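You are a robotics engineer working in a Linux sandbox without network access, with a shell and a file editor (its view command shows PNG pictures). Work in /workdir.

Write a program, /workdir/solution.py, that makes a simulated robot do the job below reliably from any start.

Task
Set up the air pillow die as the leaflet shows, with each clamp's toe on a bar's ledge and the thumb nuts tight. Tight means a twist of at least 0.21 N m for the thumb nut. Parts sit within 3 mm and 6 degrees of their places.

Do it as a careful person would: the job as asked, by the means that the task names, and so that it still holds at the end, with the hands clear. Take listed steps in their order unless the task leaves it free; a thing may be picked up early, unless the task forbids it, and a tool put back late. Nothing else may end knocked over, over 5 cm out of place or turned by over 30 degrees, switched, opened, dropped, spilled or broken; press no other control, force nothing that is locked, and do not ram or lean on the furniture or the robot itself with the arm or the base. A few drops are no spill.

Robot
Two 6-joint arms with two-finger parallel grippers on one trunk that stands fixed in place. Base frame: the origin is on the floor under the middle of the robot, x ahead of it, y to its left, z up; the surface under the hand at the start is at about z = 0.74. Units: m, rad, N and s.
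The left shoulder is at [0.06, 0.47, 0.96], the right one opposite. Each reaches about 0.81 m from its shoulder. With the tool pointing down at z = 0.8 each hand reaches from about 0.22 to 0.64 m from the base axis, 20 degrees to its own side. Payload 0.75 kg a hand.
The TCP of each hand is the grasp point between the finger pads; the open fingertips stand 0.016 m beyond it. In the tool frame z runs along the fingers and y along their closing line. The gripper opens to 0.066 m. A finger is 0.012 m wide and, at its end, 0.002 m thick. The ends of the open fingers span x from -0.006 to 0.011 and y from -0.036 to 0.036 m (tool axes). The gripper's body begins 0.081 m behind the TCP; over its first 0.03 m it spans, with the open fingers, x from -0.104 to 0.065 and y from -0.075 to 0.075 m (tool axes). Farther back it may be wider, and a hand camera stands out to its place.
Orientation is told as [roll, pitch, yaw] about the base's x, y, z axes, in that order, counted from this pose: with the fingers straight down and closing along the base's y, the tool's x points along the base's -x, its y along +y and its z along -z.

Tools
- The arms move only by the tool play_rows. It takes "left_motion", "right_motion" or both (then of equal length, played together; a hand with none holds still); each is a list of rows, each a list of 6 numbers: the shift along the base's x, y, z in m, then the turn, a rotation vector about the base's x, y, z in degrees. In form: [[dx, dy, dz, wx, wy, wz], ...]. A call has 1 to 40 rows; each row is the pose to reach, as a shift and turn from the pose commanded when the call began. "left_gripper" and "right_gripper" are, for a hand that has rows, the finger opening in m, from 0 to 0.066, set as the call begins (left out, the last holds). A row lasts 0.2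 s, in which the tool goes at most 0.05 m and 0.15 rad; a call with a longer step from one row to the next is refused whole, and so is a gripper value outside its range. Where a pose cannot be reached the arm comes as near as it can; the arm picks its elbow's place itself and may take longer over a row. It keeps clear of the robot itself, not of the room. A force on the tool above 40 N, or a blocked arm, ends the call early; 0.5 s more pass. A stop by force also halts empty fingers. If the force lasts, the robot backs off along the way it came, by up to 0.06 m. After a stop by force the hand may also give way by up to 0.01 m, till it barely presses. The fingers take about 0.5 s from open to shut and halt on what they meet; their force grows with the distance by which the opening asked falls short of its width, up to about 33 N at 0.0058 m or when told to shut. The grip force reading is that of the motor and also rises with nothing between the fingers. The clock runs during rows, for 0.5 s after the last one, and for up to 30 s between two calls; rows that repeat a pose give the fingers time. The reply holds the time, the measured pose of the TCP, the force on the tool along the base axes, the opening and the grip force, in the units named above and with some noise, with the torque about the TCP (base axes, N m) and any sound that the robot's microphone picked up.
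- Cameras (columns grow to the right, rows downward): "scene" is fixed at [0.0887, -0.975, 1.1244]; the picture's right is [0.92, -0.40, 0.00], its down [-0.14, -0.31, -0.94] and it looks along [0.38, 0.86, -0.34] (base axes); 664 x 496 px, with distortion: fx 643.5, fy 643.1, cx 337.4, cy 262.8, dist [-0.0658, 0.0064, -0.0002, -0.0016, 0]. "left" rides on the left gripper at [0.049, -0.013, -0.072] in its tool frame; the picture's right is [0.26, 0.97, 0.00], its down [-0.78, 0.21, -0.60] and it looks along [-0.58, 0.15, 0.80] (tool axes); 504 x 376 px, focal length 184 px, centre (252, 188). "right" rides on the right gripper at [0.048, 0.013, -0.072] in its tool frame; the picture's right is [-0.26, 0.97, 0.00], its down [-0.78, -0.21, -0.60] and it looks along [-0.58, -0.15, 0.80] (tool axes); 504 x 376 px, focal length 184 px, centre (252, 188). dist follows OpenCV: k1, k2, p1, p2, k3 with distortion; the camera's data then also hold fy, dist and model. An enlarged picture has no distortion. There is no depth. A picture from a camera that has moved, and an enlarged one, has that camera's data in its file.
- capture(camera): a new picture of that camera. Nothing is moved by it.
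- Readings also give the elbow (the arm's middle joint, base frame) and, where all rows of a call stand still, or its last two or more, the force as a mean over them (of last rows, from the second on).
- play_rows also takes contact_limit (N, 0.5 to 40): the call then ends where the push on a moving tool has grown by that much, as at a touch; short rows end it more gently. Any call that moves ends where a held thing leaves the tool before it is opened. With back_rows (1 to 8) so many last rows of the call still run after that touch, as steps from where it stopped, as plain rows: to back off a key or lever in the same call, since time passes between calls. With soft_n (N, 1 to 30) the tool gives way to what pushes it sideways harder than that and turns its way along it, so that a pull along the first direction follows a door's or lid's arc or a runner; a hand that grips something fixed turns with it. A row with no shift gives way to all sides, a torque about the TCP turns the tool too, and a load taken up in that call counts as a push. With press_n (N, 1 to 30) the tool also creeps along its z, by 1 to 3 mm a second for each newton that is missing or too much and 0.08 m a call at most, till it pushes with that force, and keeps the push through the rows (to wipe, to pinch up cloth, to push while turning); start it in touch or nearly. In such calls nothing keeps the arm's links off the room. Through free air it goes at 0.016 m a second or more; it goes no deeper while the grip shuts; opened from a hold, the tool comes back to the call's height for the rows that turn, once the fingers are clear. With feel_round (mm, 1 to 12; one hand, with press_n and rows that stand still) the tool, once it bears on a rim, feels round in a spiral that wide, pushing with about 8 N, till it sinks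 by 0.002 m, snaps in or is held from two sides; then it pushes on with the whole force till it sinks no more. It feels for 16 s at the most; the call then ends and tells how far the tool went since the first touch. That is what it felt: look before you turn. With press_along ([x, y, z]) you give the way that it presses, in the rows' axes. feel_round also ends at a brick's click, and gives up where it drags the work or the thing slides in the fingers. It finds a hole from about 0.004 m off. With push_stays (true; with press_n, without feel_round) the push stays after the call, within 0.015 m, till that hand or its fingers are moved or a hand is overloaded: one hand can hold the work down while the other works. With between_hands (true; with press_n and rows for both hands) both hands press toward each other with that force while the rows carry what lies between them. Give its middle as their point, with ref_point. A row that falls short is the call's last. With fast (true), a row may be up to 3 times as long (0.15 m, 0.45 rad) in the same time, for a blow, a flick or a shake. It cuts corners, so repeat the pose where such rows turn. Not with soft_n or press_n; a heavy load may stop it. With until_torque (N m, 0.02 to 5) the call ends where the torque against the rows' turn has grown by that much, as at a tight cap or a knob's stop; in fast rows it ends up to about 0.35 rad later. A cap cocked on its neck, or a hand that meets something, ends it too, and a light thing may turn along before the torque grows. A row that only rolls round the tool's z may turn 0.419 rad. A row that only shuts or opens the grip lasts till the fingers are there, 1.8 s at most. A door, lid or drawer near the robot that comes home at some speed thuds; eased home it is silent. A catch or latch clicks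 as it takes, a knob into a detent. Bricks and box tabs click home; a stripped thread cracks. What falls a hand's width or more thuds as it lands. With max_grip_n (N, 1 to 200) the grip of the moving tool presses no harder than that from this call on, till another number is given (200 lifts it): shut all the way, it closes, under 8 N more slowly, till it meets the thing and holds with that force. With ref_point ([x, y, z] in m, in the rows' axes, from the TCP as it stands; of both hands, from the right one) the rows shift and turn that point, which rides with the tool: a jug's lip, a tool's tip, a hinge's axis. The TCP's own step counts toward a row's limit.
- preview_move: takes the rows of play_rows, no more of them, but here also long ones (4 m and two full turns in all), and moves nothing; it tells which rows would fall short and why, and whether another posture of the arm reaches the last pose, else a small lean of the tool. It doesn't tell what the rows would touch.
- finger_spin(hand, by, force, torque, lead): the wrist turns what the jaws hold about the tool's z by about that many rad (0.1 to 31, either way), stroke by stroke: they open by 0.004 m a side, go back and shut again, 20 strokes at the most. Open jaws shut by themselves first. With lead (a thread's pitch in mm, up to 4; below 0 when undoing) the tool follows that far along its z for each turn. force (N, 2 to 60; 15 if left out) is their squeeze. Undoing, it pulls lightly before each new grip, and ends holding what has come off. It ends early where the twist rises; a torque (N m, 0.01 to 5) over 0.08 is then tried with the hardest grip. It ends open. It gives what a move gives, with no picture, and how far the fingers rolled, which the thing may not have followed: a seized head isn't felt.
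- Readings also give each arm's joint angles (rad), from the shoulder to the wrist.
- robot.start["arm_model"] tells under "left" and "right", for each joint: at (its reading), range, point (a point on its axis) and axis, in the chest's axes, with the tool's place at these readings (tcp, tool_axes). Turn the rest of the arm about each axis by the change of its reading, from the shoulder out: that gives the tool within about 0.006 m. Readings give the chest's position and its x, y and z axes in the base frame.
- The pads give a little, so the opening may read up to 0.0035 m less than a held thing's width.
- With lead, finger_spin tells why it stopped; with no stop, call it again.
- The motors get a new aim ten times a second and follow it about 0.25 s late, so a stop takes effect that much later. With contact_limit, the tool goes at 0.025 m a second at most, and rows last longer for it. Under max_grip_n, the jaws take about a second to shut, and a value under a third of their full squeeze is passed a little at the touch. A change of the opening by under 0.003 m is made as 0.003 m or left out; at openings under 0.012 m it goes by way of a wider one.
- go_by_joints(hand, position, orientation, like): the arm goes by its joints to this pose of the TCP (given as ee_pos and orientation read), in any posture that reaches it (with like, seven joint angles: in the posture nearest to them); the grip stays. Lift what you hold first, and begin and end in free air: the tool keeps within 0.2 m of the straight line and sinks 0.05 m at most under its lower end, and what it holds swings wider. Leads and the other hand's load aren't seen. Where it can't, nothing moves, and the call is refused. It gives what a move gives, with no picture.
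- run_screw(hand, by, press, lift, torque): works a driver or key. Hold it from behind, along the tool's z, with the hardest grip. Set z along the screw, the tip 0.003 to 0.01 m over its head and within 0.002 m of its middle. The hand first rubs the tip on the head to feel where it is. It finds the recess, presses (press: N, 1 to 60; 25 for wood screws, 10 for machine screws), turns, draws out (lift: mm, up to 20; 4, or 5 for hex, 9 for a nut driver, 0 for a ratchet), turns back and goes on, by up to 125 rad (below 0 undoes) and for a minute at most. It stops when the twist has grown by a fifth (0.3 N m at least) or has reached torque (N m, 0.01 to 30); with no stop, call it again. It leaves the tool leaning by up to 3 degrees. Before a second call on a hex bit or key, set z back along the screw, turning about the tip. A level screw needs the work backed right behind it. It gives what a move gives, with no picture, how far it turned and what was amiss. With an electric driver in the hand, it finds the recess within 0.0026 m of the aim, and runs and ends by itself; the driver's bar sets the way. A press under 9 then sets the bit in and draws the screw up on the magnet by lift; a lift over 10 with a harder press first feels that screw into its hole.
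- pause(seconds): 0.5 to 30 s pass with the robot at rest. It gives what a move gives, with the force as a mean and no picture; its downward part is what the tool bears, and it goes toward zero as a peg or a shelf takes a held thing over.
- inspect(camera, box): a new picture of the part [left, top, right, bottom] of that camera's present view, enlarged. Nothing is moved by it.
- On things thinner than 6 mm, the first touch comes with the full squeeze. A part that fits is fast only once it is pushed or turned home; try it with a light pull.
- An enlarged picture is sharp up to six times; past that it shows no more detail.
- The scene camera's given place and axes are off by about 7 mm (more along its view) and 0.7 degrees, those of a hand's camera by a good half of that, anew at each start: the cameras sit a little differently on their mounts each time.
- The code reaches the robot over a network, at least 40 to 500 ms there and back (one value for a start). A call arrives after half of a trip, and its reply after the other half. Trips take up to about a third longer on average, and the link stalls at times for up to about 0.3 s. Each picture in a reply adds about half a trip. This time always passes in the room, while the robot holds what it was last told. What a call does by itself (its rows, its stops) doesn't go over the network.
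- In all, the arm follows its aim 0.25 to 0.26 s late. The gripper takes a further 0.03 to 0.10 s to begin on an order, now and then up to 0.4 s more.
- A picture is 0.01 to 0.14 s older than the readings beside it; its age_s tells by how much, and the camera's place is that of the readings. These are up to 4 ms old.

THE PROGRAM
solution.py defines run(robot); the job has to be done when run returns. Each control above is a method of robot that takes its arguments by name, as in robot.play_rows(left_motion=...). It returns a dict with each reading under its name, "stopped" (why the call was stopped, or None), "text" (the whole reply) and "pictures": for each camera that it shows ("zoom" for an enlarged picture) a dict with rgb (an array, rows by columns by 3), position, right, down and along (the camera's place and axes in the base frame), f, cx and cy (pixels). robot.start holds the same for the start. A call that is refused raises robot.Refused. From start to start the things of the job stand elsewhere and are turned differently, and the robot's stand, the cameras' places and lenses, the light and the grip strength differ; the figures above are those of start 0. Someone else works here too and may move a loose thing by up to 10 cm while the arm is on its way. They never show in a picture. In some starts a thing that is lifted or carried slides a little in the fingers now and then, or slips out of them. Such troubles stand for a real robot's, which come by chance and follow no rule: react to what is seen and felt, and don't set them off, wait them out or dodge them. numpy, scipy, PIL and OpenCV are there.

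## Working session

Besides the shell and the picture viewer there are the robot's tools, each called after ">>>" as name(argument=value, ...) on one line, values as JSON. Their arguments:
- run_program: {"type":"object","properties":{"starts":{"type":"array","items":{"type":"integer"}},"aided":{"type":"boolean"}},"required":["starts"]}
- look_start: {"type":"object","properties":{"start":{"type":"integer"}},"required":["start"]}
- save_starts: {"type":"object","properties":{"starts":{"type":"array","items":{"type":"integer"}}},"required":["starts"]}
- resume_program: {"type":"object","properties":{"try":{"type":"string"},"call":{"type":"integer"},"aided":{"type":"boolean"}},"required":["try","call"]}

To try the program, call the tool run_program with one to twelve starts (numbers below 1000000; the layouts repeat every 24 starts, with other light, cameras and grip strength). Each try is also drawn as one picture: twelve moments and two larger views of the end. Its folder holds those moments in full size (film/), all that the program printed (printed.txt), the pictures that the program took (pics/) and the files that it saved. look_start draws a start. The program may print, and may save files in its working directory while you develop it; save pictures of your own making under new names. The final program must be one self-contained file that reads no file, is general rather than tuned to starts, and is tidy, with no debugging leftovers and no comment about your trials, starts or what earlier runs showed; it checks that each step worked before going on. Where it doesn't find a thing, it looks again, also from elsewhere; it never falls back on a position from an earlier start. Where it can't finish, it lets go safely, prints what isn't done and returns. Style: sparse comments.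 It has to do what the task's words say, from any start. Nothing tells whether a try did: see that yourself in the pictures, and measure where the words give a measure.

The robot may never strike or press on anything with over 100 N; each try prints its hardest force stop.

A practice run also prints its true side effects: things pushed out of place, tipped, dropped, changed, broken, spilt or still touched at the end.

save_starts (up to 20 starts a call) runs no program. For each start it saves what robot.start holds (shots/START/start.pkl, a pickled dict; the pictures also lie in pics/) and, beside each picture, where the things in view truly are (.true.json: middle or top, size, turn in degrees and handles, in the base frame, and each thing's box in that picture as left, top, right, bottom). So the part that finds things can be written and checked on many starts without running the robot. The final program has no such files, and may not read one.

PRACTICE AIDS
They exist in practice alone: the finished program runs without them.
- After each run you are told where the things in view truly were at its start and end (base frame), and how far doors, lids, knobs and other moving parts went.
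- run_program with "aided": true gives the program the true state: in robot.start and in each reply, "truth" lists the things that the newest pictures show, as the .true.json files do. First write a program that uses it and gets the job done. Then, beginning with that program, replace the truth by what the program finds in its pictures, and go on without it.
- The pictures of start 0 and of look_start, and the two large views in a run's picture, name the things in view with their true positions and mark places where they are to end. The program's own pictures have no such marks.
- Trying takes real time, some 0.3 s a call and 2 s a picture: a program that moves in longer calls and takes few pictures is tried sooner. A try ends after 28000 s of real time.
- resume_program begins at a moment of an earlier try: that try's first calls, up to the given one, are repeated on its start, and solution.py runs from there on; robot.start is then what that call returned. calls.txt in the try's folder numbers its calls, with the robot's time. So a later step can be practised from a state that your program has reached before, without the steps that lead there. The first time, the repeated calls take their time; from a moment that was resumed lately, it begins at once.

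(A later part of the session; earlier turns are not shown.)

```bash
cd /workdir; ls; ls src tmp runs | head -100; wc -l src/*.py; cat build.py
```

```text
build.py
old
pics
runs
shots
solution.py
src
start0
tmp
runs:
002_start0
004_start0
005_start0
005_start24
006_start0
007_start0
008_start1
008_start9
009_start9
010_start9
011_start9
012_start1
012_start17
012_start2
012_start9
013_start1
013_start17
013_start22
013_start5
014_start1
014_start7
015_start1
016_start1
017_start1
018_start1
019_start9
020_start1
020_start22
020_start8
021_start22
022_start22
023_start22
024_start22

src:
ORDER
arm.py
dev.py
e0.py
e1.py
e10.py
e2.py
e3.py
e4.py
e5.py
e6.py
e7.py
e8.py
e9.py
exp_base.py
job.py
kin.py
mesh.py
models.py
move.py
nojob.py
plan.py
see.py
state.py
vis.py
world.py

tmp:
a.png
b.png
ba.py
bench0.pkl
bench1.pkl
bench10.pkl
bench11.pkl
bench12.pkl
bench13.pkl
bench14.pkl
bench15.pkl
bench16.pkl
bench17.pkl
bench18.pkl
bench19.pkl
bench2.pkl
bench20.pkl
bench21.pkl
bench22.pkl
bench23.pkl
bench3.pkl
bench4.pkl
bench5.pkl
bench6.pkl
bench7.pkl
bench8.pkl
bench9.pkl
c.png
cal.pkl
d.png
edit.py
err.pkl
fake.py
far.py
far2.py
far3.py
   209 src/arm.py
    60 src/dev.py
    18 src/e0.py
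    19 src/e1.py
    34 src/e10.py
    52 src/e2.py
    35 src/e3.py
    13 src/e4.py
     7 src/e5.py
    84 src/e6.py
    85 src/e7.py
    92 src/e8.py
    71 src/e9.py
    42 src/exp_base.py
   349 src/job.py
   134 src/kin.py
    64 src/mesh.py
    73 src/models.py
   175 src/move.py
     0 src/nojob.py
   220 src/plan.py
   236 src/see.py
     9 src/state.py
   206 src/vis.py
   142 src/world.py
  2429 total
import sys,re
final='--final' in sys.argv
names=[a for a in sys.argv[1:] if not a.startswith('--')]
BASE=open('/workdir/src/ORDER').read().split()
text=''.join(open(f'/workdir/src/{n}.py').read() for n in BASE+names+([] if final else ['dev']))
if final: text=''.join(l for l in text.splitlines(True) if '#DBG' not in l)
open('/workdir/solution.py','w').write(text)
compile(text,'solution.py','exec'); print(len(text.splitlines()),'lines')
```

```bash
cd /workdir; cat src/arm.py src/kin.py
```

```text
def nominal_eye(side):
    axes = [[0.2565 * side, -0.7755, -0.577], [0.9665, 0.2057 * side, 0.1535 * side], [0, -0.597, 0.802]]
    return pose(axes, (0.0485, -0.0127 * side, -0.072))


def between(a, b, f):
    t = a @ spin(f * rotvec(inv(a) @ b))
    t[:3, 3] = a[:3, 3] + f * (b[:3, 3] - a[:3, 3])
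    return t


def strides(a, b, reach, turn):
    """How many steps of at most `reach` and `turn` lie between poses."""
    d = apart(b, a)
    return np.maximum(norm(d[..., :3]) / reach, norm(d[..., 3:]) / turn)


class Upset(Exception):
    """A move was cut short, or a load has left the fingers."""


class Posture:
    """An arm's true kinematics, learnt from its camera's sights of the plate."""

    # Doubt in the base's pose, the joints' zeros, their flex and the camera's mount.
    DOUBT = np.r_[0.03, 0.03, 0.005, 0.005, 0.005, 0.02, 0.025, 0.008, 0.008, 0.07, 0.04, 0.07, 0.0005,
                  [0.001] * 3, [0.007] * 3]
    NOISE = np.diag(np.r_[[0.00025] * 3, [0.0012] * 3] ** 2)
    ELBOW = 0.17

    def __init__(self, chain, base):
        self.chain, self.side = chain, np.sign(chain.shoulder[1])
        self.base0, self.eye0 = base, nominal_eye(self.side)
        self.tool = inv(self.eye0)
        self.load = 0.0
        self.forget()

    def forget(self):
        self.sights, self.cover = [], np.diag(self.DOUBT ** 2)
        self.adopt(np.zeros(len(self.DOUBT)))

    def adopt(self, p):
        self.params = p
        self.base, self.eye = nudge(self.base0, p[:6]), nudge(self.eye0, p[13:])
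        self.zero, self.flex = p[6:12], p[12]
        self.shoulder = apply(self.base, self.chain.shoulder)

    def camera(self, q, load=None):
        sag = self.flex * self.chain.torques(q, self.load if load is None else load)
        return self.base @ self.chain.fk(q + self.zero + sag) @ self.eye

    def fk(self, q):
        return self.camera(q) @ self.tool

    def ik(self, t, clip=False):
        """Joint readings for a tool pose; with clip, a pose out of reach is drawn toward the shoulder."""
        q = self.chain.ik(inv(self.base) @ t @ inv(self.eye @ self.tool), (self.ELBOW + 0.03) * clip) - self.zero
        return q - self.flex * self.chain.torques(q, self.load)

    def slack(self, q):
        """How far the joints are from their limits, a straight elbow and a straight wrist."""
        low = np.maximum(self.chain.limits[0] + 0.06, [-2, -2, self.chain.bend + self.ELBOW, -2.2, 0.3, -4])
        high = np.minimum(self.chain.limits[1] - [0.06, 0, 0.06, 0.06, 0.06, 0.06], [2, 2, 2.7, 2.2, 4, 4])
        return np.minimum(q - low, high - q).min(-1)

    def slopes(self, function):
        p, value, columns = self.params, function(), []
        for step in np.eye(len(p)) * 1e-6:
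            self.adopt(p + step)
            columns.append((function() - value) / 1e-6)
        self.adopt(p)
        return value, np.stack(columns, -1)

    def doubt(self, q):
        """Covariance of the plate's pose as the camera should see it, about the camera."""
        cam = self.camera(q)
        _, jac = self.slopes(lambda: apart(inv(self.camera(q)), inv(cam), cam[:3, 3]))
        return jac @ self.cover @ jac.T + self.NOISE

    def learn(self, q, fit):
        weight = inv(inv(fit.info / 2 + np.eye(6) * 10) + self.NOISE)
        self.sights.append((q, self.load, fit.t, inv(fit.t)[:3, 3], weight))
        qs, loads, seen, eyes, weights = map(np.array, zip(*self.sights))
        for _ in range(4 if len(qs) < 8 else 2):
            miss, jac = self.slopes(lambda: apart(inv(self.camera(qs, loads)), seen, eyes))
            chi = np.einsum("ni,nij,nj->n", miss, weights, miss)
            trust = 1 / (1 + chi / 15) if len(qs) > 3 else np.ones(len(qs))
            pull = jac.swapaxes(1, 2) @ weights * trust[:, None, None]
            self.cover = inv((pull @ jac).sum(0) + np.diag(self.DOUBT ** -2))
            self.adopt(self.params - self.cover @ ((pull @ miss[..., None]).sum(0)[:, 0] + self.params / self.DOUBT ** 2))
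        self.chi = chi  #DBG


class Arm(Posture):
    """Drives the soft joints: each aim leads its goal by the joint's sag and friction."""

    def __init__(self, robot, hand, base):
        super().__init__(Chain(robot.start["arm_model"][hand], np.array(robot.start["chest position"])), base)
        self.robot, self.hand = robot, hand
        self.held, self.grasp, self.lost = None, None, True
        self.bias = np.zeros((2, 6))
        self.note(robot.start)
        self.aim = self.q.copy()

    def note(self, reply):
        self.reply = reply
        self.q = self.chain.ik(read_pose(reply, self.hand))
        self.opening = reply[self.hand + "_opening"]

    @property
    def pose(self):
        return self.fk(self.q)

    def play(self, q):
        """The middle and half width of the band round its aim in which each joint sticks."""
        torque = self.chain.torques(q, self.load)
        sag = (np.array([0, 2.2, 0, 0, 0, 0]) + np.array([0, 2.25, 2.05, 10, 5.5, 0]) * torque) / 1000
        stick = (np.array([2.5, 4.6, 4.5, 2.5, 1, 2.5]) + np.array([0, 1.28, 0.5, 0, 0, 0]) * np.abs(torque)) / 1000
        return sag + self.bias.mean(0), np.maximum(stick + (self.bias[1] - self.bias[0]) / 2, 0)

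    def sync(self, q):
        aim = q - self.play(q)[0]
        t = self.chain.fk(aim)
        self.note(self.robot.go_by_joints(
            hand=self.hand, position=t[:3, 3].tolist(), like=np.insert(aim * self.chain.sign, 2, 0).tolist(),
            orientation=Rotation.from_matrix((t @ DOWN)[:3, :3]).as_euler("xyz").tolist()))
        self.aim, self.lost = aim, False

    def send(self, aims, opening=None, **options):
        aims = np.array([self.aim, *np.clip(aims, *self.chain.limits + [[0.001], [-0.001]])])
        poses = self.chain.fk(aims)
        counts = np.floor(strides(poses[:-1], poses[1:], 0.047, 0.142)).astype(int) + 1
        aims = np.vstack([np.linspace(a, b, n + 1)[1:] for a, b, n in zip(aims, aims[1:], counts)])
        if opening is not None:
            options[self.hand + "_gripper"] = opening
        for part in np.array_split(aims, len(aims) // 40 + 1):
            start, poses = self.chain.fk(self.aim), self.chain.fk(part)
            rows = np.c_[poses[:, :3, 3] - start[:3, 3], np.degrees(rotvec(poses @ inv(start)))]
            self.note(self.robot.play_rows(**{self.hand + "_motion": rows.tolist()}, **options))
            self.aim = part[-1]
            if self.reply["stopped"]:
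                self.aim, self.lost = self.q - self.play(self.q)[0], True
            if self.reply["stopped"] or self.dropped():
                raise Upset(self.reply["stopped"] or "the load has gone")

    def dropped(self):
        return self.held is not None and self.opening < WIDTH[self.held.kind] - 0.005

    def follow(self, path, free=True, **options):
        """Lead the joints through a list of readings; in free air, learn from the miss."""
        q, way, turned, aims = self.q.copy(), np.zeros(6), self.q.copy(), []
        for goal, sag, stick in zip(path, *self.play(np.array(path))):
            moves = np.abs(goal - q) > 0.0005
            sign = np.where(moves, np.sign(goal - q), way)
            turned, way, q = np.where(sign != way, q, turned), sign, np.where(moves, goal, q)
            aims.append(q - sag + way * stick)
        before = self.q  #DBG
        self.send(aims + [aims[-1], q - sag], **options)
        keep("follow", hand=self.hand, before=before, goal=q, q=self.q, edge=aims[-1], aim=self.aim, way=way, turned=turned, n=len(path), load=self.load, free=free)  #DBG
        if free:
            for j in np.flatnonzero((q - turned) * way > 0.003):
                self.bias[int(way[j] < 0), j] += 0.25 * np.clip(self.q[j] - q[j], -0.008, 0.008)

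    def line(self, goal, step=0.01, start=None):
        start = self.pose if start is None else start
        n = int(strides(start, goal, step, min(0.12, 8 * step))) + 1
        return list(self.ik(np.array([between(start, goal, (i + 1) / n) for i in range(n)]), True))

    def arc(self, a, b, speed=1.0):
        fine = np.linspace(a, b, 25)
        poses = self.chain.fk(fine)
        way = np.r_[0, np.cumsum(strides(poses[:-1], poses[1:], 0.04 * speed, 0.135))]
        return list(a + np.outer(np.interp(np.linspace(0, way[-1], int(way[-1]) + 2), way, np.linspace(0, 1, 25)), b - a)[1:])

    def miss(self, goal):
        now = self.pose
        return np.r_[now[:3, 3] - goal[:3, 3], rotvec(now @ inv(goal))]

    def settle(self, goal, side, up, step=0.008, tries=6, **options):
        """Go straight to a pose, and again till the miss is small."""
        for k in range(tries):
            self.follow(self.line(goal, step), **options)
            miss = self.miss(goal)
            if norm(miss[:2]) < side and abs(miss[2]) < up and norm(miss[3:]) < 0.012:
                break
        dbg("   settle", k, miss * 1000)  #DBG
        return miss

    def jaws(self, opening):
        self.send([self.aim], opening)

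    def twist(self):
        """The torque that holds back a clockwise turn about the vertical, from the last joint alone."""
        axis = read_pose(self.reply, self.hand)[:3, 2]
        return axis @ self.reply[self.hand + "_wrist_torque"] / axis[2]

    def shot(self, box=None):
        if box is None:
            return self.robot.capture(camera=self.hand)["pictures"][self.hand]
        return self.robot.inspect(camera=self.hand, box=[int(b) for b in box])["pictures"]["zoom"]

    def picture(self, box=None):
        pic = Picture(self.shot(box))
        pic.hide_fingers(self.tool, self.opening)
        if box is None:
            self.frame = pic
        return pic
"""Sets up the air pillow die. Lengths are in metres; the world frame is the middle of the plate's top."""
import functools
import itertools
import math

import cv2
import numpy as np
from scipy.spatial.transform import Rotation

PI = math.pi
DOWN = np.diag([-1.0, 1.0, -1.0, 1.0])


def norm(v):
    return np.linalg.norm(v, axis=-1)


def shift(x=0.0, y=0.0, z=0.0):
    t = np.tile(np.eye(4), np.broadcast(x, y, z).shape + (1, 1))
    t[..., 0, 3], t[..., 1, 3], t[..., 2, 3] = x, y, z
    return t


def swivel(i, j, a):
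    t = np.tile(np.eye(4), np.shape(a) + (1, 1))
    t[..., i, i] = t[..., j, j] = np.cos(a)
    t[..., j, i], t[..., i, j] = np.sin(a), -np.sin(a)
    return t


def rx(a):
    return swivel(1, 2, a)


def ry(a):
    return swivel(2, 0, a)


def rz(a):
    return swivel(0, 1, a)


def pose(axes, place):
    t = shift(*place)
    t[:3, :3] = Rotation.from_matrix(axes).as_matrix()
    return t


def inv(t):
    return np.linalg.inv(t)


def apply(t, pts):
    pts = np.asarray(pts, float)
    if t.ndim == 2:
        return pts @ t[:3, :3].T + t[:3, 3]
    return pts @ t[..., :3, :3].swapaxes(-1, -2) + (t[..., None, :3, 3] if pts.ndim > 1 else t[..., :3, 3])


def spin(v):
    t = np.eye(4)
    t[:3, :3] = Rotation.from_rotvec(v).as_matrix()
    return t


def rotvec(t):
    return Rotation.from_matrix(t[..., :3, :3].reshape(-1, 3, 3)).as_rotvec().reshape(t.shape[:-2] + (3,))


def nudge(t, step, pivot=np.zeros(3)):
    """Shift and turn a pose along its own axes, about a point of its own."""
    return t @ shift(*(step[:3] + pivot)) @ spin(step[3:]) @ shift(*-pivot)


def apart(t, ref, pivot=np.zeros(3)):
    d = inv(ref) @ t
    return np.concatenate([(d[..., :3, :3] @ pivot[..., None])[..., 0] + d[..., :3, 3] - pivot, rotvec(d)], -1)


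def heading(t):
    return np.arctan2(t[..., 1, 0], t[..., 0, 0])


def wrap(a):
    return (a + PI) % (2 * PI) - PI


class Chain:
    """Closed-form kinematics of one arm, with the joints of both arms counted the same way round."""

    def __init__(self, model, chest):
        pts = np.array(model["point"])
        side = np.sign(model["axis"][0][2])
        self.sign = np.array([side, 1, 1, side, 1, side])
        self.shoulder = pts[1] + chest
        self.upper, self.fore, self.hand = norm(pts[3] - pts[1]), norm(pts[5] - pts[3]), norm(model["tcp"] - pts[5])
        arm = pts[3] - pts[1]
        self.bend = math.atan2(norm(arm[:2]), arm[2]) - model["at"][1]
        self.limits = np.sort(np.delete(np.array(model["range"]), 2, 0) * self.sign[:, None]).T

    def links(self, q):
        q = np.moveaxis(q, -1, 0)
        waist = shift(*self.shoulder) @ rz(q[0])
        elbow = waist @ ry(q[1] + self.bend) @ shift(z=self.upper) @ ry(q[2] - self.bend)
        wrist = elbow @ shift(z=self.fore) @ rz(q[3])
        return waist, elbow, wrist, wrist @ ry(q[4]) @ rz(q[5]) @ shift(z=self.hand)

    def fk(self, q):
        return self.links(q)[3]

    def ik(self, t, elbow=0.0):
        x, y, z = np.moveaxis(t[..., :3, 3] - self.hand * t[..., :3, 2] - self.shoulder, -1, 0)
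        c = (x * x + y * y + z * z - self.upper ** 2 - self.fore ** 2) / (2 * self.upper * self.fore)
        e = np.arccos(np.clip(c, -1, math.cos(elbow)))
        a = np.arctan2(np.hypot(x, y), z) - np.arctan2(self.fore * np.sin(e), self.upper + self.fore * np.cos(e))
        m = ry(-a - e) @ rz(-np.arctan2(y, x)) @ t
        return np.stack([np.arctan2(y, x), a - self.bend, e + self.bend, np.arctan2(m[..., 1, 2], m[..., 0, 2]),
                         np.arccos(np.clip(m[..., 2, 2], -1, 1)), np.arctan2(m[..., 2, 1], -m[..., 2, 0])], -1)

    def torques(self, q, load=0.0):
        """What gravity puts on each joint, from rough masses of the links."""
        waist, elbow, wrist, tool = (t[..., :3, :] for t in self.links(q))
        load = np.asarray(load)[..., None]
        hand = tool[..., 2] * (0.07 + load * self.hand)
        fore = hand + (1.3 + load) * (wrist[..., 3] - elbow[..., 3])
        upper = fore + (2.2 + load) * (elbow[..., 3] - waist[..., 3])
        pairs = ((waist[..., 2], upper), (waist[..., 1], upper), (elbow[..., 1], fore), (wrist[..., 2], hand),
                 (wrist[..., 1], hand), (tool[..., 2], hand))
        return np.stack([9.8 * (a[..., 1] * m[..., 0] - a[..., 0] * m[..., 1]) for a, m in pairs], -1)


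def read_pose(reply, hand):
    a, b, c = reply[hand + "_orientation"]
    return shift(*reply[hand + "_ee_pos"]) @ rz(c) @ ry(b) @ rx(a) @ DOWN
```

```bash
cd /workdir; cat src/job.py
```

```text
LEAD = 0.00125 / (2 * PI)
TIGHT = 0.33
NAMES = {"ring": "valve ring", "spot": "spot electrodes", "corner": "corner electrodes", "long": "long bars",
         "short": "short bars", "clamp": "toe clamps", "nut": "thumb nuts"}
# Where to try a part next when it does not go in: beside its place, or for a bar between corners along it.
AROUND = [(0, 0)] * 2 + [(r * math.cos(a), r * math.sin(a)) for r in (0.0013, 0.0024) for a in np.arange(6) * 7 * PI / 6]
ALONG = [(0, y / 1000) for y in (0, 0, 0.7, -0.7, 1.4, -1.4, 2.2, -2.2)]


def sits(kind, where, seat):
    off = apart(where, seat)
    return (norm(off[:2]) < 0.0025 and abs(off[2]) < 0.002 and norm(off[3:5]) < 0.07
            and (kind in ROUND or abs(off[5]) < 0.075))


class Job(Workplace):
    """Picking, seating and tightening, with a check after each."""

    def locate(self, arm, part):
        """Measure a loose part from near by; one that is not there is given up as lost."""
        if part in self.bench.parts:
            view = closeup(self.bench, arm, part.mesh, part.pose)
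            fit = view.fit(part, part.pose, standing(part.kind))
            colour = view.coloured(part, fit.t)
            dbg("  seen", fit.score, fit.count, colour, apart(fit.t, part.pose) * 1000)  #DBG
            keep("fit", kind=part.kind, t=inv(view.cam) @ fit.t)  #DBG
            if fit.score > 0.4 and colour > 0.6:
                part.pose = fit.t
                return True
            self.bench.lose(part)
        return False

    def pick(self, move):
        arm, part, tool = move.arm, move.part, move.grasp.tool
        planned, twist = part.pose, inv(part.pose) @ move.source
        self.use(arm)
        self.travel(arm, arm.ik(self.hover(arm, move.source @ tool, 0.04), True), opening=0.066)
        self.look(arm)
        if not self.locate(arm, part) or strides(planned, part.pose, 0.004, 0.08) > 1:
            return
        part.failures += 1
        miss = arm.settle(shift(z=0.008) @ part.pose @ twist @ tool, 0.0015, 0.003, 0.01, 3, opening=move.opening)
        if miss[2] < 0.005 and self.locate(arm, part):
            miss = arm.settle(part.pose @ twist @ tool, 0.001, 0.001, 0.003, 4)
            if miss[2] < 0.003:
                arm.jaws(0)
                dbg("  closed", arm.opening * 1000)  #DBG
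                if -0.0025 < arm.opening - WIDTH[part.kind] < 0.0015:
                    off = apart(inv(part.pose @ twist) @ arm.pose, tool, PAD[:3, 3])
                    arm.held, arm.grasp = part, nudge(tool, off * [1, 0, 1, 0, 1, 0], PAD[:3, 3])
                    arm.load = MASS[part.kind]
                    part.failures -= 1
                    self.bench.parts.remove(part)
                else:
                    arm.jaws(min(max(move.opening, arm.opening + 0.008), 0.066))
        self.rise(arm)

    def regard(self, arm):
        """Measure how the part lies in the fingers; tells whether that is clear."""
        part, tool = arm.held, arm.pose
        where, pad = tool @ inv(arm.grasp), (tool @ PAD)[:3, 3]
        view = closeup(self.bench, arm, part.mesh, where)
        axes = np.array([np.cross(tool[:3, 1], where[:3, 2]), tool[:3, 1], where[:3, 2]]).T
        lever = np.cross(axes.T, apply(where, part.mesh.centre) - pad).T
        jac = np.block([[axes, lever], [np.zeros((3, 3)), axes]])
        firm, loose = (jac @ np.diag(np.square(s)) @ jac.T for s in ([0.002, 0.0006, 0.0004, 0.015, 0.04, 0.04],
                                                                     [0.008, 0.0006, 0.006, 0.02, 0.3, 0.15]))
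        best, other = view.fit(part, where, firm, 0.003), view.fit(part, where, loose, 0.006)
        if max(best.score, other.score) < 0.62:
            frame = pose(axes, pad)
            starts = [frame @ shift(x, 0, z) @ ry(a) @ inv(frame) @ where
                      for x in (0, -0.006, 0.006) for z in (0, -0.005) for a in (0, -0.25, 0.25)]
            other = max([other] + [view.fit(part, t, loose) for t in starts], key=lambda f: f.score)
        dbg("  inhand", best.score, other.score, best.count, apart(best.t, where) * 1000, apart(other.t, where) * 1000, arm.opening * 1000)  #DBG
        if other.score > best.score + 0.06:
            best = other
        keep("fit", kind=part.kind, t=inv(view.cam) @ best.t)  #DBG
        if best.score > 0.42:
            arm.grasp = inv(best.t) @ tool
        return best.score > 0.42

    def let_go(self, arm, room):
        part, arm.held, arm.load = arm.held, None, 0.0
        part.pose = arm.pose @ inv(arm.grasp)
        self.bench.parts.append(part)
        arm.jaws(min(WIDTH[part.kind] + room, 0.066))
        self.rise(arm, 0.03)
        return part

    def deliver(self, arm, seat, may_seat=True):
        """Bring the held part to its seat, or to a place from which it can be taken better."""
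        part = arm.held
        self.rise(arm)
        may_seat &= self.regard(arm)
        grasp, move = arm.grasp, Plan(self.bench, self.arms, part, seat).from_hand(arm, may_seat)
        if move is None:
            move = Move(0, arm, part, part.pose, False)
        dbg(" PUT", move.seated, move.cost, apart(move.target, seat) * 1000 if move.seated else move.target[:3, 3] * 1000)  #DBG
        self.travel(arm, arm.ik(self.hover(arm, move.target @ arm.grasp), True))
        self.look(arm)
        self.regard(arm)
        if strides(grasp, arm.grasp, 0.003, 0.08) > 1:
            return
        if not move.seated:
            if clearance(self.bench.boxes()[2:], move.target, part_points(part)) > 0.002 or move.target is part.pose:
                arm.settle(shift(z=0.006) @ move.target @ arm.grasp, 0.002, 0.003, tries=2)
                arm.follow(arm.line(shift(z=-0.0015) @ move.target @ arm.grasp, 0.003), False)
                self.let_go(arm, 0.012).pose = move.target
        elif self.insert(arm, move.target, seat):
            self.let_go(arm, 0.008 if part.kind == "nut" else 0.006)
            self.confirm(arm, part, seat)
        else:
            self.reseat_corner(part.kind, seat)
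            part.failures += 1
            self.deliver(arm, seat, False)

    def gap(self, kind, seat):
        """The corners at the ends of a bar's seat, and by how much each stands back from the bar's end."""
        out = []
        for corner in (p for p in self.bench.parts if p.kind == "corner" and p.seat is not None and kind in BARS):
            ends = apply(inv(seat) @ corner.pose @ shift(-0.03) @ rz([PI / 4, -PI / 4]), [[0.025, 0, 0], [0.035, 0, 0]])
            out += [(end[0, 1], corner, np.abs(end[:, 1]).min() - MESH[kind].verts[:, 1].max())
                    for end in ends if np.abs(end[:, 0]).max() < 0.012]
        return [item[1:] for item in sorted(out, key=lambda item: item[0])]

    def reseat_corner(self, kind, seat):
        if self.gap(kind, seat):
            min(self.gap(kind, seat), key=lambda item: item[1])[0].seat = None

    def insert(self, arm, target, seat):
        """Lower the held part past each edge that can stop it."""
        kind, gap = arm.held.kind, self.gap(arm.held.kind, seat)
        if len(gap) == 2:
            dbg("  gap", gap[0][1] * 1000, gap[1][1] * 1000)  #DBG
            target = target @ shift(y=(gap[1][1] - gap[0][1]) / 2)
        gates = [(ENTRY[kind] - target[2, 3] + seat[2, 3], ALONG if kind in BARS else AROUND)]
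        for gate, offsets in gates + [(ENTRY["corner"], AROUND[:8])] * (kind in BARS):
            depth = max(gate - 0.011, -0.002)
            for k, offset in enumerate(offsets):
                aim = target @ shift(*offset)
                if k == 1:
                    arm.follow(arm.line(shift(z=gate + 0.004) @ aim @ arm.grasp, 0.004))
                    self.look(arm)
                    self.regard(arm)
                goal = aim @ arm.grasp
                arm.settle(shift(z=gate + 0.0035) @ goal, 0.0006, 0.0015)
                for press in (0, 0.003):
                    arm.follow(arm.line(shift(z=depth - press) @ goal, 0.003), False)
                    dbg("  down", k, gate * 1000, arm.miss(goal) * 1000)  #DBG
                    if arm.miss(goal)[2] < max(depth + 0.003, gate - 0.0045):
                        break
                if arm.miss(goal)[2] < max(gate - 0.0035, 0.002):
                    target = aim
                    break
            else:
                return False
        if kind == "nut":
            self.start_thread(arm, seat, target)
        elif kind == "corner":
            for _ in range(5):
                along = apart(arm.pose @ inv(arm.grasp), seat)[1]
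                dbg("  along", along * 1000)  #DBG
                if abs(along) < 0.0004:
                    break
                arm.follow(arm.line(shift(z=0.001) @ seat @ arm.grasp, 0.003), False)
        elif depth > 0:
            arm.follow(arm.line(shift(z=-0.001) @ goal, 0.003), False)
        return True

    def measure(self, arm, part, starts, spread):
        view = closeup(self.bench, arm, part.mesh, starts[0])
        fit = max((view.fit(part, t, spread, 0.003) for t in starts), key=lambda f: f.score)
        keep("fit", kind=part.kind, t=inv(view.cam) @ fit.t)  #DBG
        return fit

    def find_near(self, arm, part, seat):
        """The pose of a part that was let go at its seat, or None."""
        kind, yaw = part.kind, 0.001 if part.kind in ROUND else 0.06
        view = closeup(self.bench, arm, part.mesh, seat)
        home = seat @ shift(z=ENTRY[kind] * (kind == "nut"))
        best = view.fit(part, home, [0.0015, 0.0015, 0.002 if kind == "nut" else 0.0005, 0.015, 0.015, yaw], 0.003)
        starts = [home, part.pose, home @ shift(z=0.005)]
        if kind == "clamp":
            starts += [seat @ shift(z=0.003) @ rz(a) @ ry(-0.08) for a in np.radians([-30, -20, -10, 10, 20, 30])]
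        other = max((view.fit(part, t, [0.002, 0.002, 0.003, 0.1, 0.1, 2 * yaw], 0.003) for t in starts), key=lambda f: f.score)
        dbg("  placed", best.score, other.score, best.count, apart(best.t, seat) * 1000, apart(other.t, seat) * 1000)  #DBG
        best = other if other.score > best.score + 0.05 else best
        keep("fit", kind=part.kind, t=inv(view.cam) @ best.t)  #DBG
        return best.t if best.score > 0.42 else None

    def confirm(self, arm, part, seat):
        """Look whether a part sits; if not, it counts as loose again."""
        part.seat = seat
        for push in range(6):
            arm.jaws(0.066)
            self.look(arm)
            where = self.find_near(arm, part, seat)
            if where is None:
                self.bench.lose(part)
                return
            part.pose, off = where, apart(where, seat)
            if part.kind == "nut" and norm(off[:2]) < 0.002 and norm(off[3:5]) < 0.07:
                return
            if sits(part.kind, where, seat) and (part.kind != "corner" or abs(off[1]) < 0.001 + 0.0004 * part.failures):
                return
            if part.kind != "clamp" or norm(off[:2]) > 0.003 or push == 5:
                break
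            arm = self.straighten(part, seat, 0.0007 * push) or arm
        part.seat = None
        part.failures += 1

    def straighten(self, clamp, seat, extra):
        """Push a clamp's toe round, so that its heel drops between the fences."""
        side = -np.sign(apart(clamp.pose, seat)[5])
        (poses, own), boxes, out = pushes(seat, side), self.bench.boxes(clamp), seat[:3, 1] * side
        back = shift(*out * 0.014)
        cost = np.array([own + np.maximum(*(rate(arm, boxes, t, 0, -0.001) for t in (poses, back @ poses))) for arm in self.arms])
        if np.isfinite(cost.min()):
            arm, goal = self.arms[cost.min(1).argmin()], poses[cost.min(0).argmin()]
            dbg("  straighten", arm.hand, cost.min(), apart(goal, seat @ DOWN) * 1000)  #DBG
            self.use(arm)
            self.travel(arm, arm.ik(self.hover(arm, back @ goal), True), opening=0.0)
            arm.settle(back @ goal, 0.001, 0.001)
            arm.follow(arm.line(shift(*-out * extra) @ goal, 0.002), False)
            dbg("  pushed", arm.miss(goal) * 1000)  #DBG
            arm.follow(arm.line(shift(z=0.002) @ back @ goal, 0.005))
            self.rise(arm, 0.03)
            return arm

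    def orbit(self, arm, seat, tool, height, begin, end, lead=LEAD):
        """Lead the hand round a stud, rising or sinking with the thread."""
        angles = np.linspace(begin, end, int(abs(end - begin) / 0.13) + 2)[1:]
        heights = np.maximum(height + lead * (angles - begin), 0)
        arm.follow(list(arm.ik(seat @ shift(z=heights) @ rz(angles) @ tool)), lead == 0)
        return heights[-1]

    def start_thread(self, arm, seat, target):
        height, begin = ENTRY["nut"] - 0.0015, heading(inv(seat) @ target)
        poses = seat @ shift(z=ENTRY["nut"] - 0.0005) @ rz(begin - CIRCLE) @ arm.grasp
        free = np.isfinite(rate(arm, self.bench.boxes(), poses, WIDTH["nut"] + 0.008, -0.001))
        free[1:] &= np.abs(np.diff(arm.ik(poses)[:, 5])) < 1
        self.orbit(arm, seat, arm.grasp, height, begin, begin - CIRCLE[max(np.append(free, False).argmin() - 3, 0)])

    def nut_height(self, arm, nut, guess):
        fit = self.measure(arm, nut, [nut.seat @ shift(z=guess)], [0.0004, 0.0004, 0.002, 0.01, 0.01, 0.001])
        dbg("  height", fit.score, fit.count, guess * 1000, apart(fit.t, nut.seat) * 1000)  #DBG
        return max(apart(fit.t, nut.seat)[2], 0) if fit.score > 0.4 else guess

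    def tighten(self, nut):
        """Run a nut down stroke by stroke, feeling for its seat in short steps at the end."""
        seat, boxes = nut.seat, self.bench.boxes(nut)
        _, arm, tool, begin, span = min(
            ((cost + g.cost, arm, g.tool, begin, span) for arm in self.arms
             for g, cost, begin, span in zip(TURNING, *sweeps(arm, boxes, seat, tools_of(TURNING), 0))), key=lambda way: way[0])
        dbg(" TURN", arm.hand, _, math.degrees(math.acos(-tool[2, 2])), tool[2, 3] * 1000, math.degrees(begin), math.degrees(span))  #DBG
        if span == 0:
            return
        height, wide = apart(nut.pose, seat)[2], WIDTH["nut"] + 0.008
        self.use(arm)
        self.travel(arm, arm.ik(self.hover(arm, seat @ shift(z=height) @ rz(begin) @ tool), True), opening=0.066)
        self.look(arm)
        height, angle, turned, seen, felt = self.nut_height(arm, nut, height), begin, 0.0, 0.0, 0
        while turned < 50 and felt < 2:
            arm.settle(seat @ shift(z=height) @ rz(angle) @ tool, 0.0008, 0.001, tries=4, opening=wide)
            if turned > seen + 2.5:
                seen, height = turned, self.nut_height(arm, nut, height)
            arm.jaws(0)
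            dbg("  grip", arm.opening * 1000, arm.twist(), turned, arm.miss(seat @ shift(z=height) @ rz(angle) @ tool) * 1000)  #DBG
            if abs(arm.opening - WIDTH["nut"]) > 0.003:
                break
            end, start, twist = begin - span, angle, 0.0
            while angle > end + 0.01 and twist < TIGHT:
                step = min(max((height - 0.0006) / LEAD, 0.04 if felt and start - angle < 0.15 else 0.1), angle - end)
                height, angle = self.orbit(arm, seat, tool, height, angle, angle - step), angle - step
                twist = arm.twist()
                dbg("   step", step, height * 1000, twist, arm.opening * 1000, arm.miss(seat @ shift(z=height) @ rz(angle) @ tool) * 1000)  #DBG
            turned, felt = turned + start - angle, felt + 1 if twist >= TIGHT and height < 0.001 else 0
            arm.jaws(wide)
            if angle < end + 0.2 and felt < 2:
                height, angle = self.orbit(arm, seat, tool, height, angle, begin, 0), begin
        arm.jaws(wide)
        self.rise(arm, 0.03)
        height = self.nut_height(arm, nut, height)
        nut.pose, nut.tight = seat @ shift(z=height), felt == 2 and height < 0.0012

    def recover(self):
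        arm = self.active
        if arm.dropped():
            self.bench.leads.append(arm.pose[:3, 3] * [1, 1, 0])
            arm.held, arm.load = None, 0.0
        if not arm.held:
            arm.jaws(min(arm.opening + 0.012, 0.066))
        self.rise(arm, 0.01)

    def advance(self, kind, seat):
        """Do the next thing that an open seat needs."""
        bench, holder = self.bench, next((a for a in self.arms if a.held), None)
        loose = [p for p in bench.parts if p.kind == kind and p.seat is None]
        if holder:
            self.deliver(holder, seat, holder.held.kind == kind)
        elif bench.seated(seat):
            self.tighten(bench.seated(seat))
        elif not loose:
            self.unseen[:] = True
            self.search(bench.leads[-1] if bench.leads else None)
        else:
            move = choose(bench, self.arms, [p for p in loose if norm(p.pose[:3, 3] - seat[:3, 3]) < 0.012] or loose, seat)
            dbg("MOVE", kind, move and (move.arm.hand, move.seated, round(move.cost, 1), round(math.degrees(move.grasp.tilt)), move.grasp.along, round(math.degrees(wrap(heading(move.source) - heading(move.part.pose))))), move and move.part.centre * 1000, seat[:3, 3] * 1000, self.active.reply["time_s"])  #DBG
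            if move:
                self.pick(move)

    def open_seats(self):
        return [(kind, seat) for kind in COUNT for seat in SEATS[kind]
                if not self.bench.seated(seat) or kind == "nut" and not self.bench.seated(seat).tight]

    def work(self):
        tries, upset = {}, False
        self.search()
        while self.open_seats():
            kind, seat = self.open_seats()[0]
            tries[id(seat)] = tries.get(id(seat), 0) + 1
            if tries[id(seat)] > 24:
                return
            try:
                if upset:
                    self.recover()
                upset = False
                self.advance(kind, seat)
            except Upset as why:
                dbg("UPSET", why)  #DBG
                upset = True

    def finish(self):
        for arm in self.arms:
            if arm.held:
                self.deliver(arm, SEATS[arm.held.kind][0], False)
        self.use(None)


def run(robot):
    job = Job(robot)
    if job.begin():
        job.work()
    job.finish()
    undone = dict.fromkeys(NAMES[kind] for kind, _ in job.open_seats())
    print("Not done: " + ", ".join(undone) + "." if undone else "The die is set up and its nuts are tight.")
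    dbg("END", job.arms[0].reply["time_s"], job.arms[1].reply["time_s"])  #DBG
```

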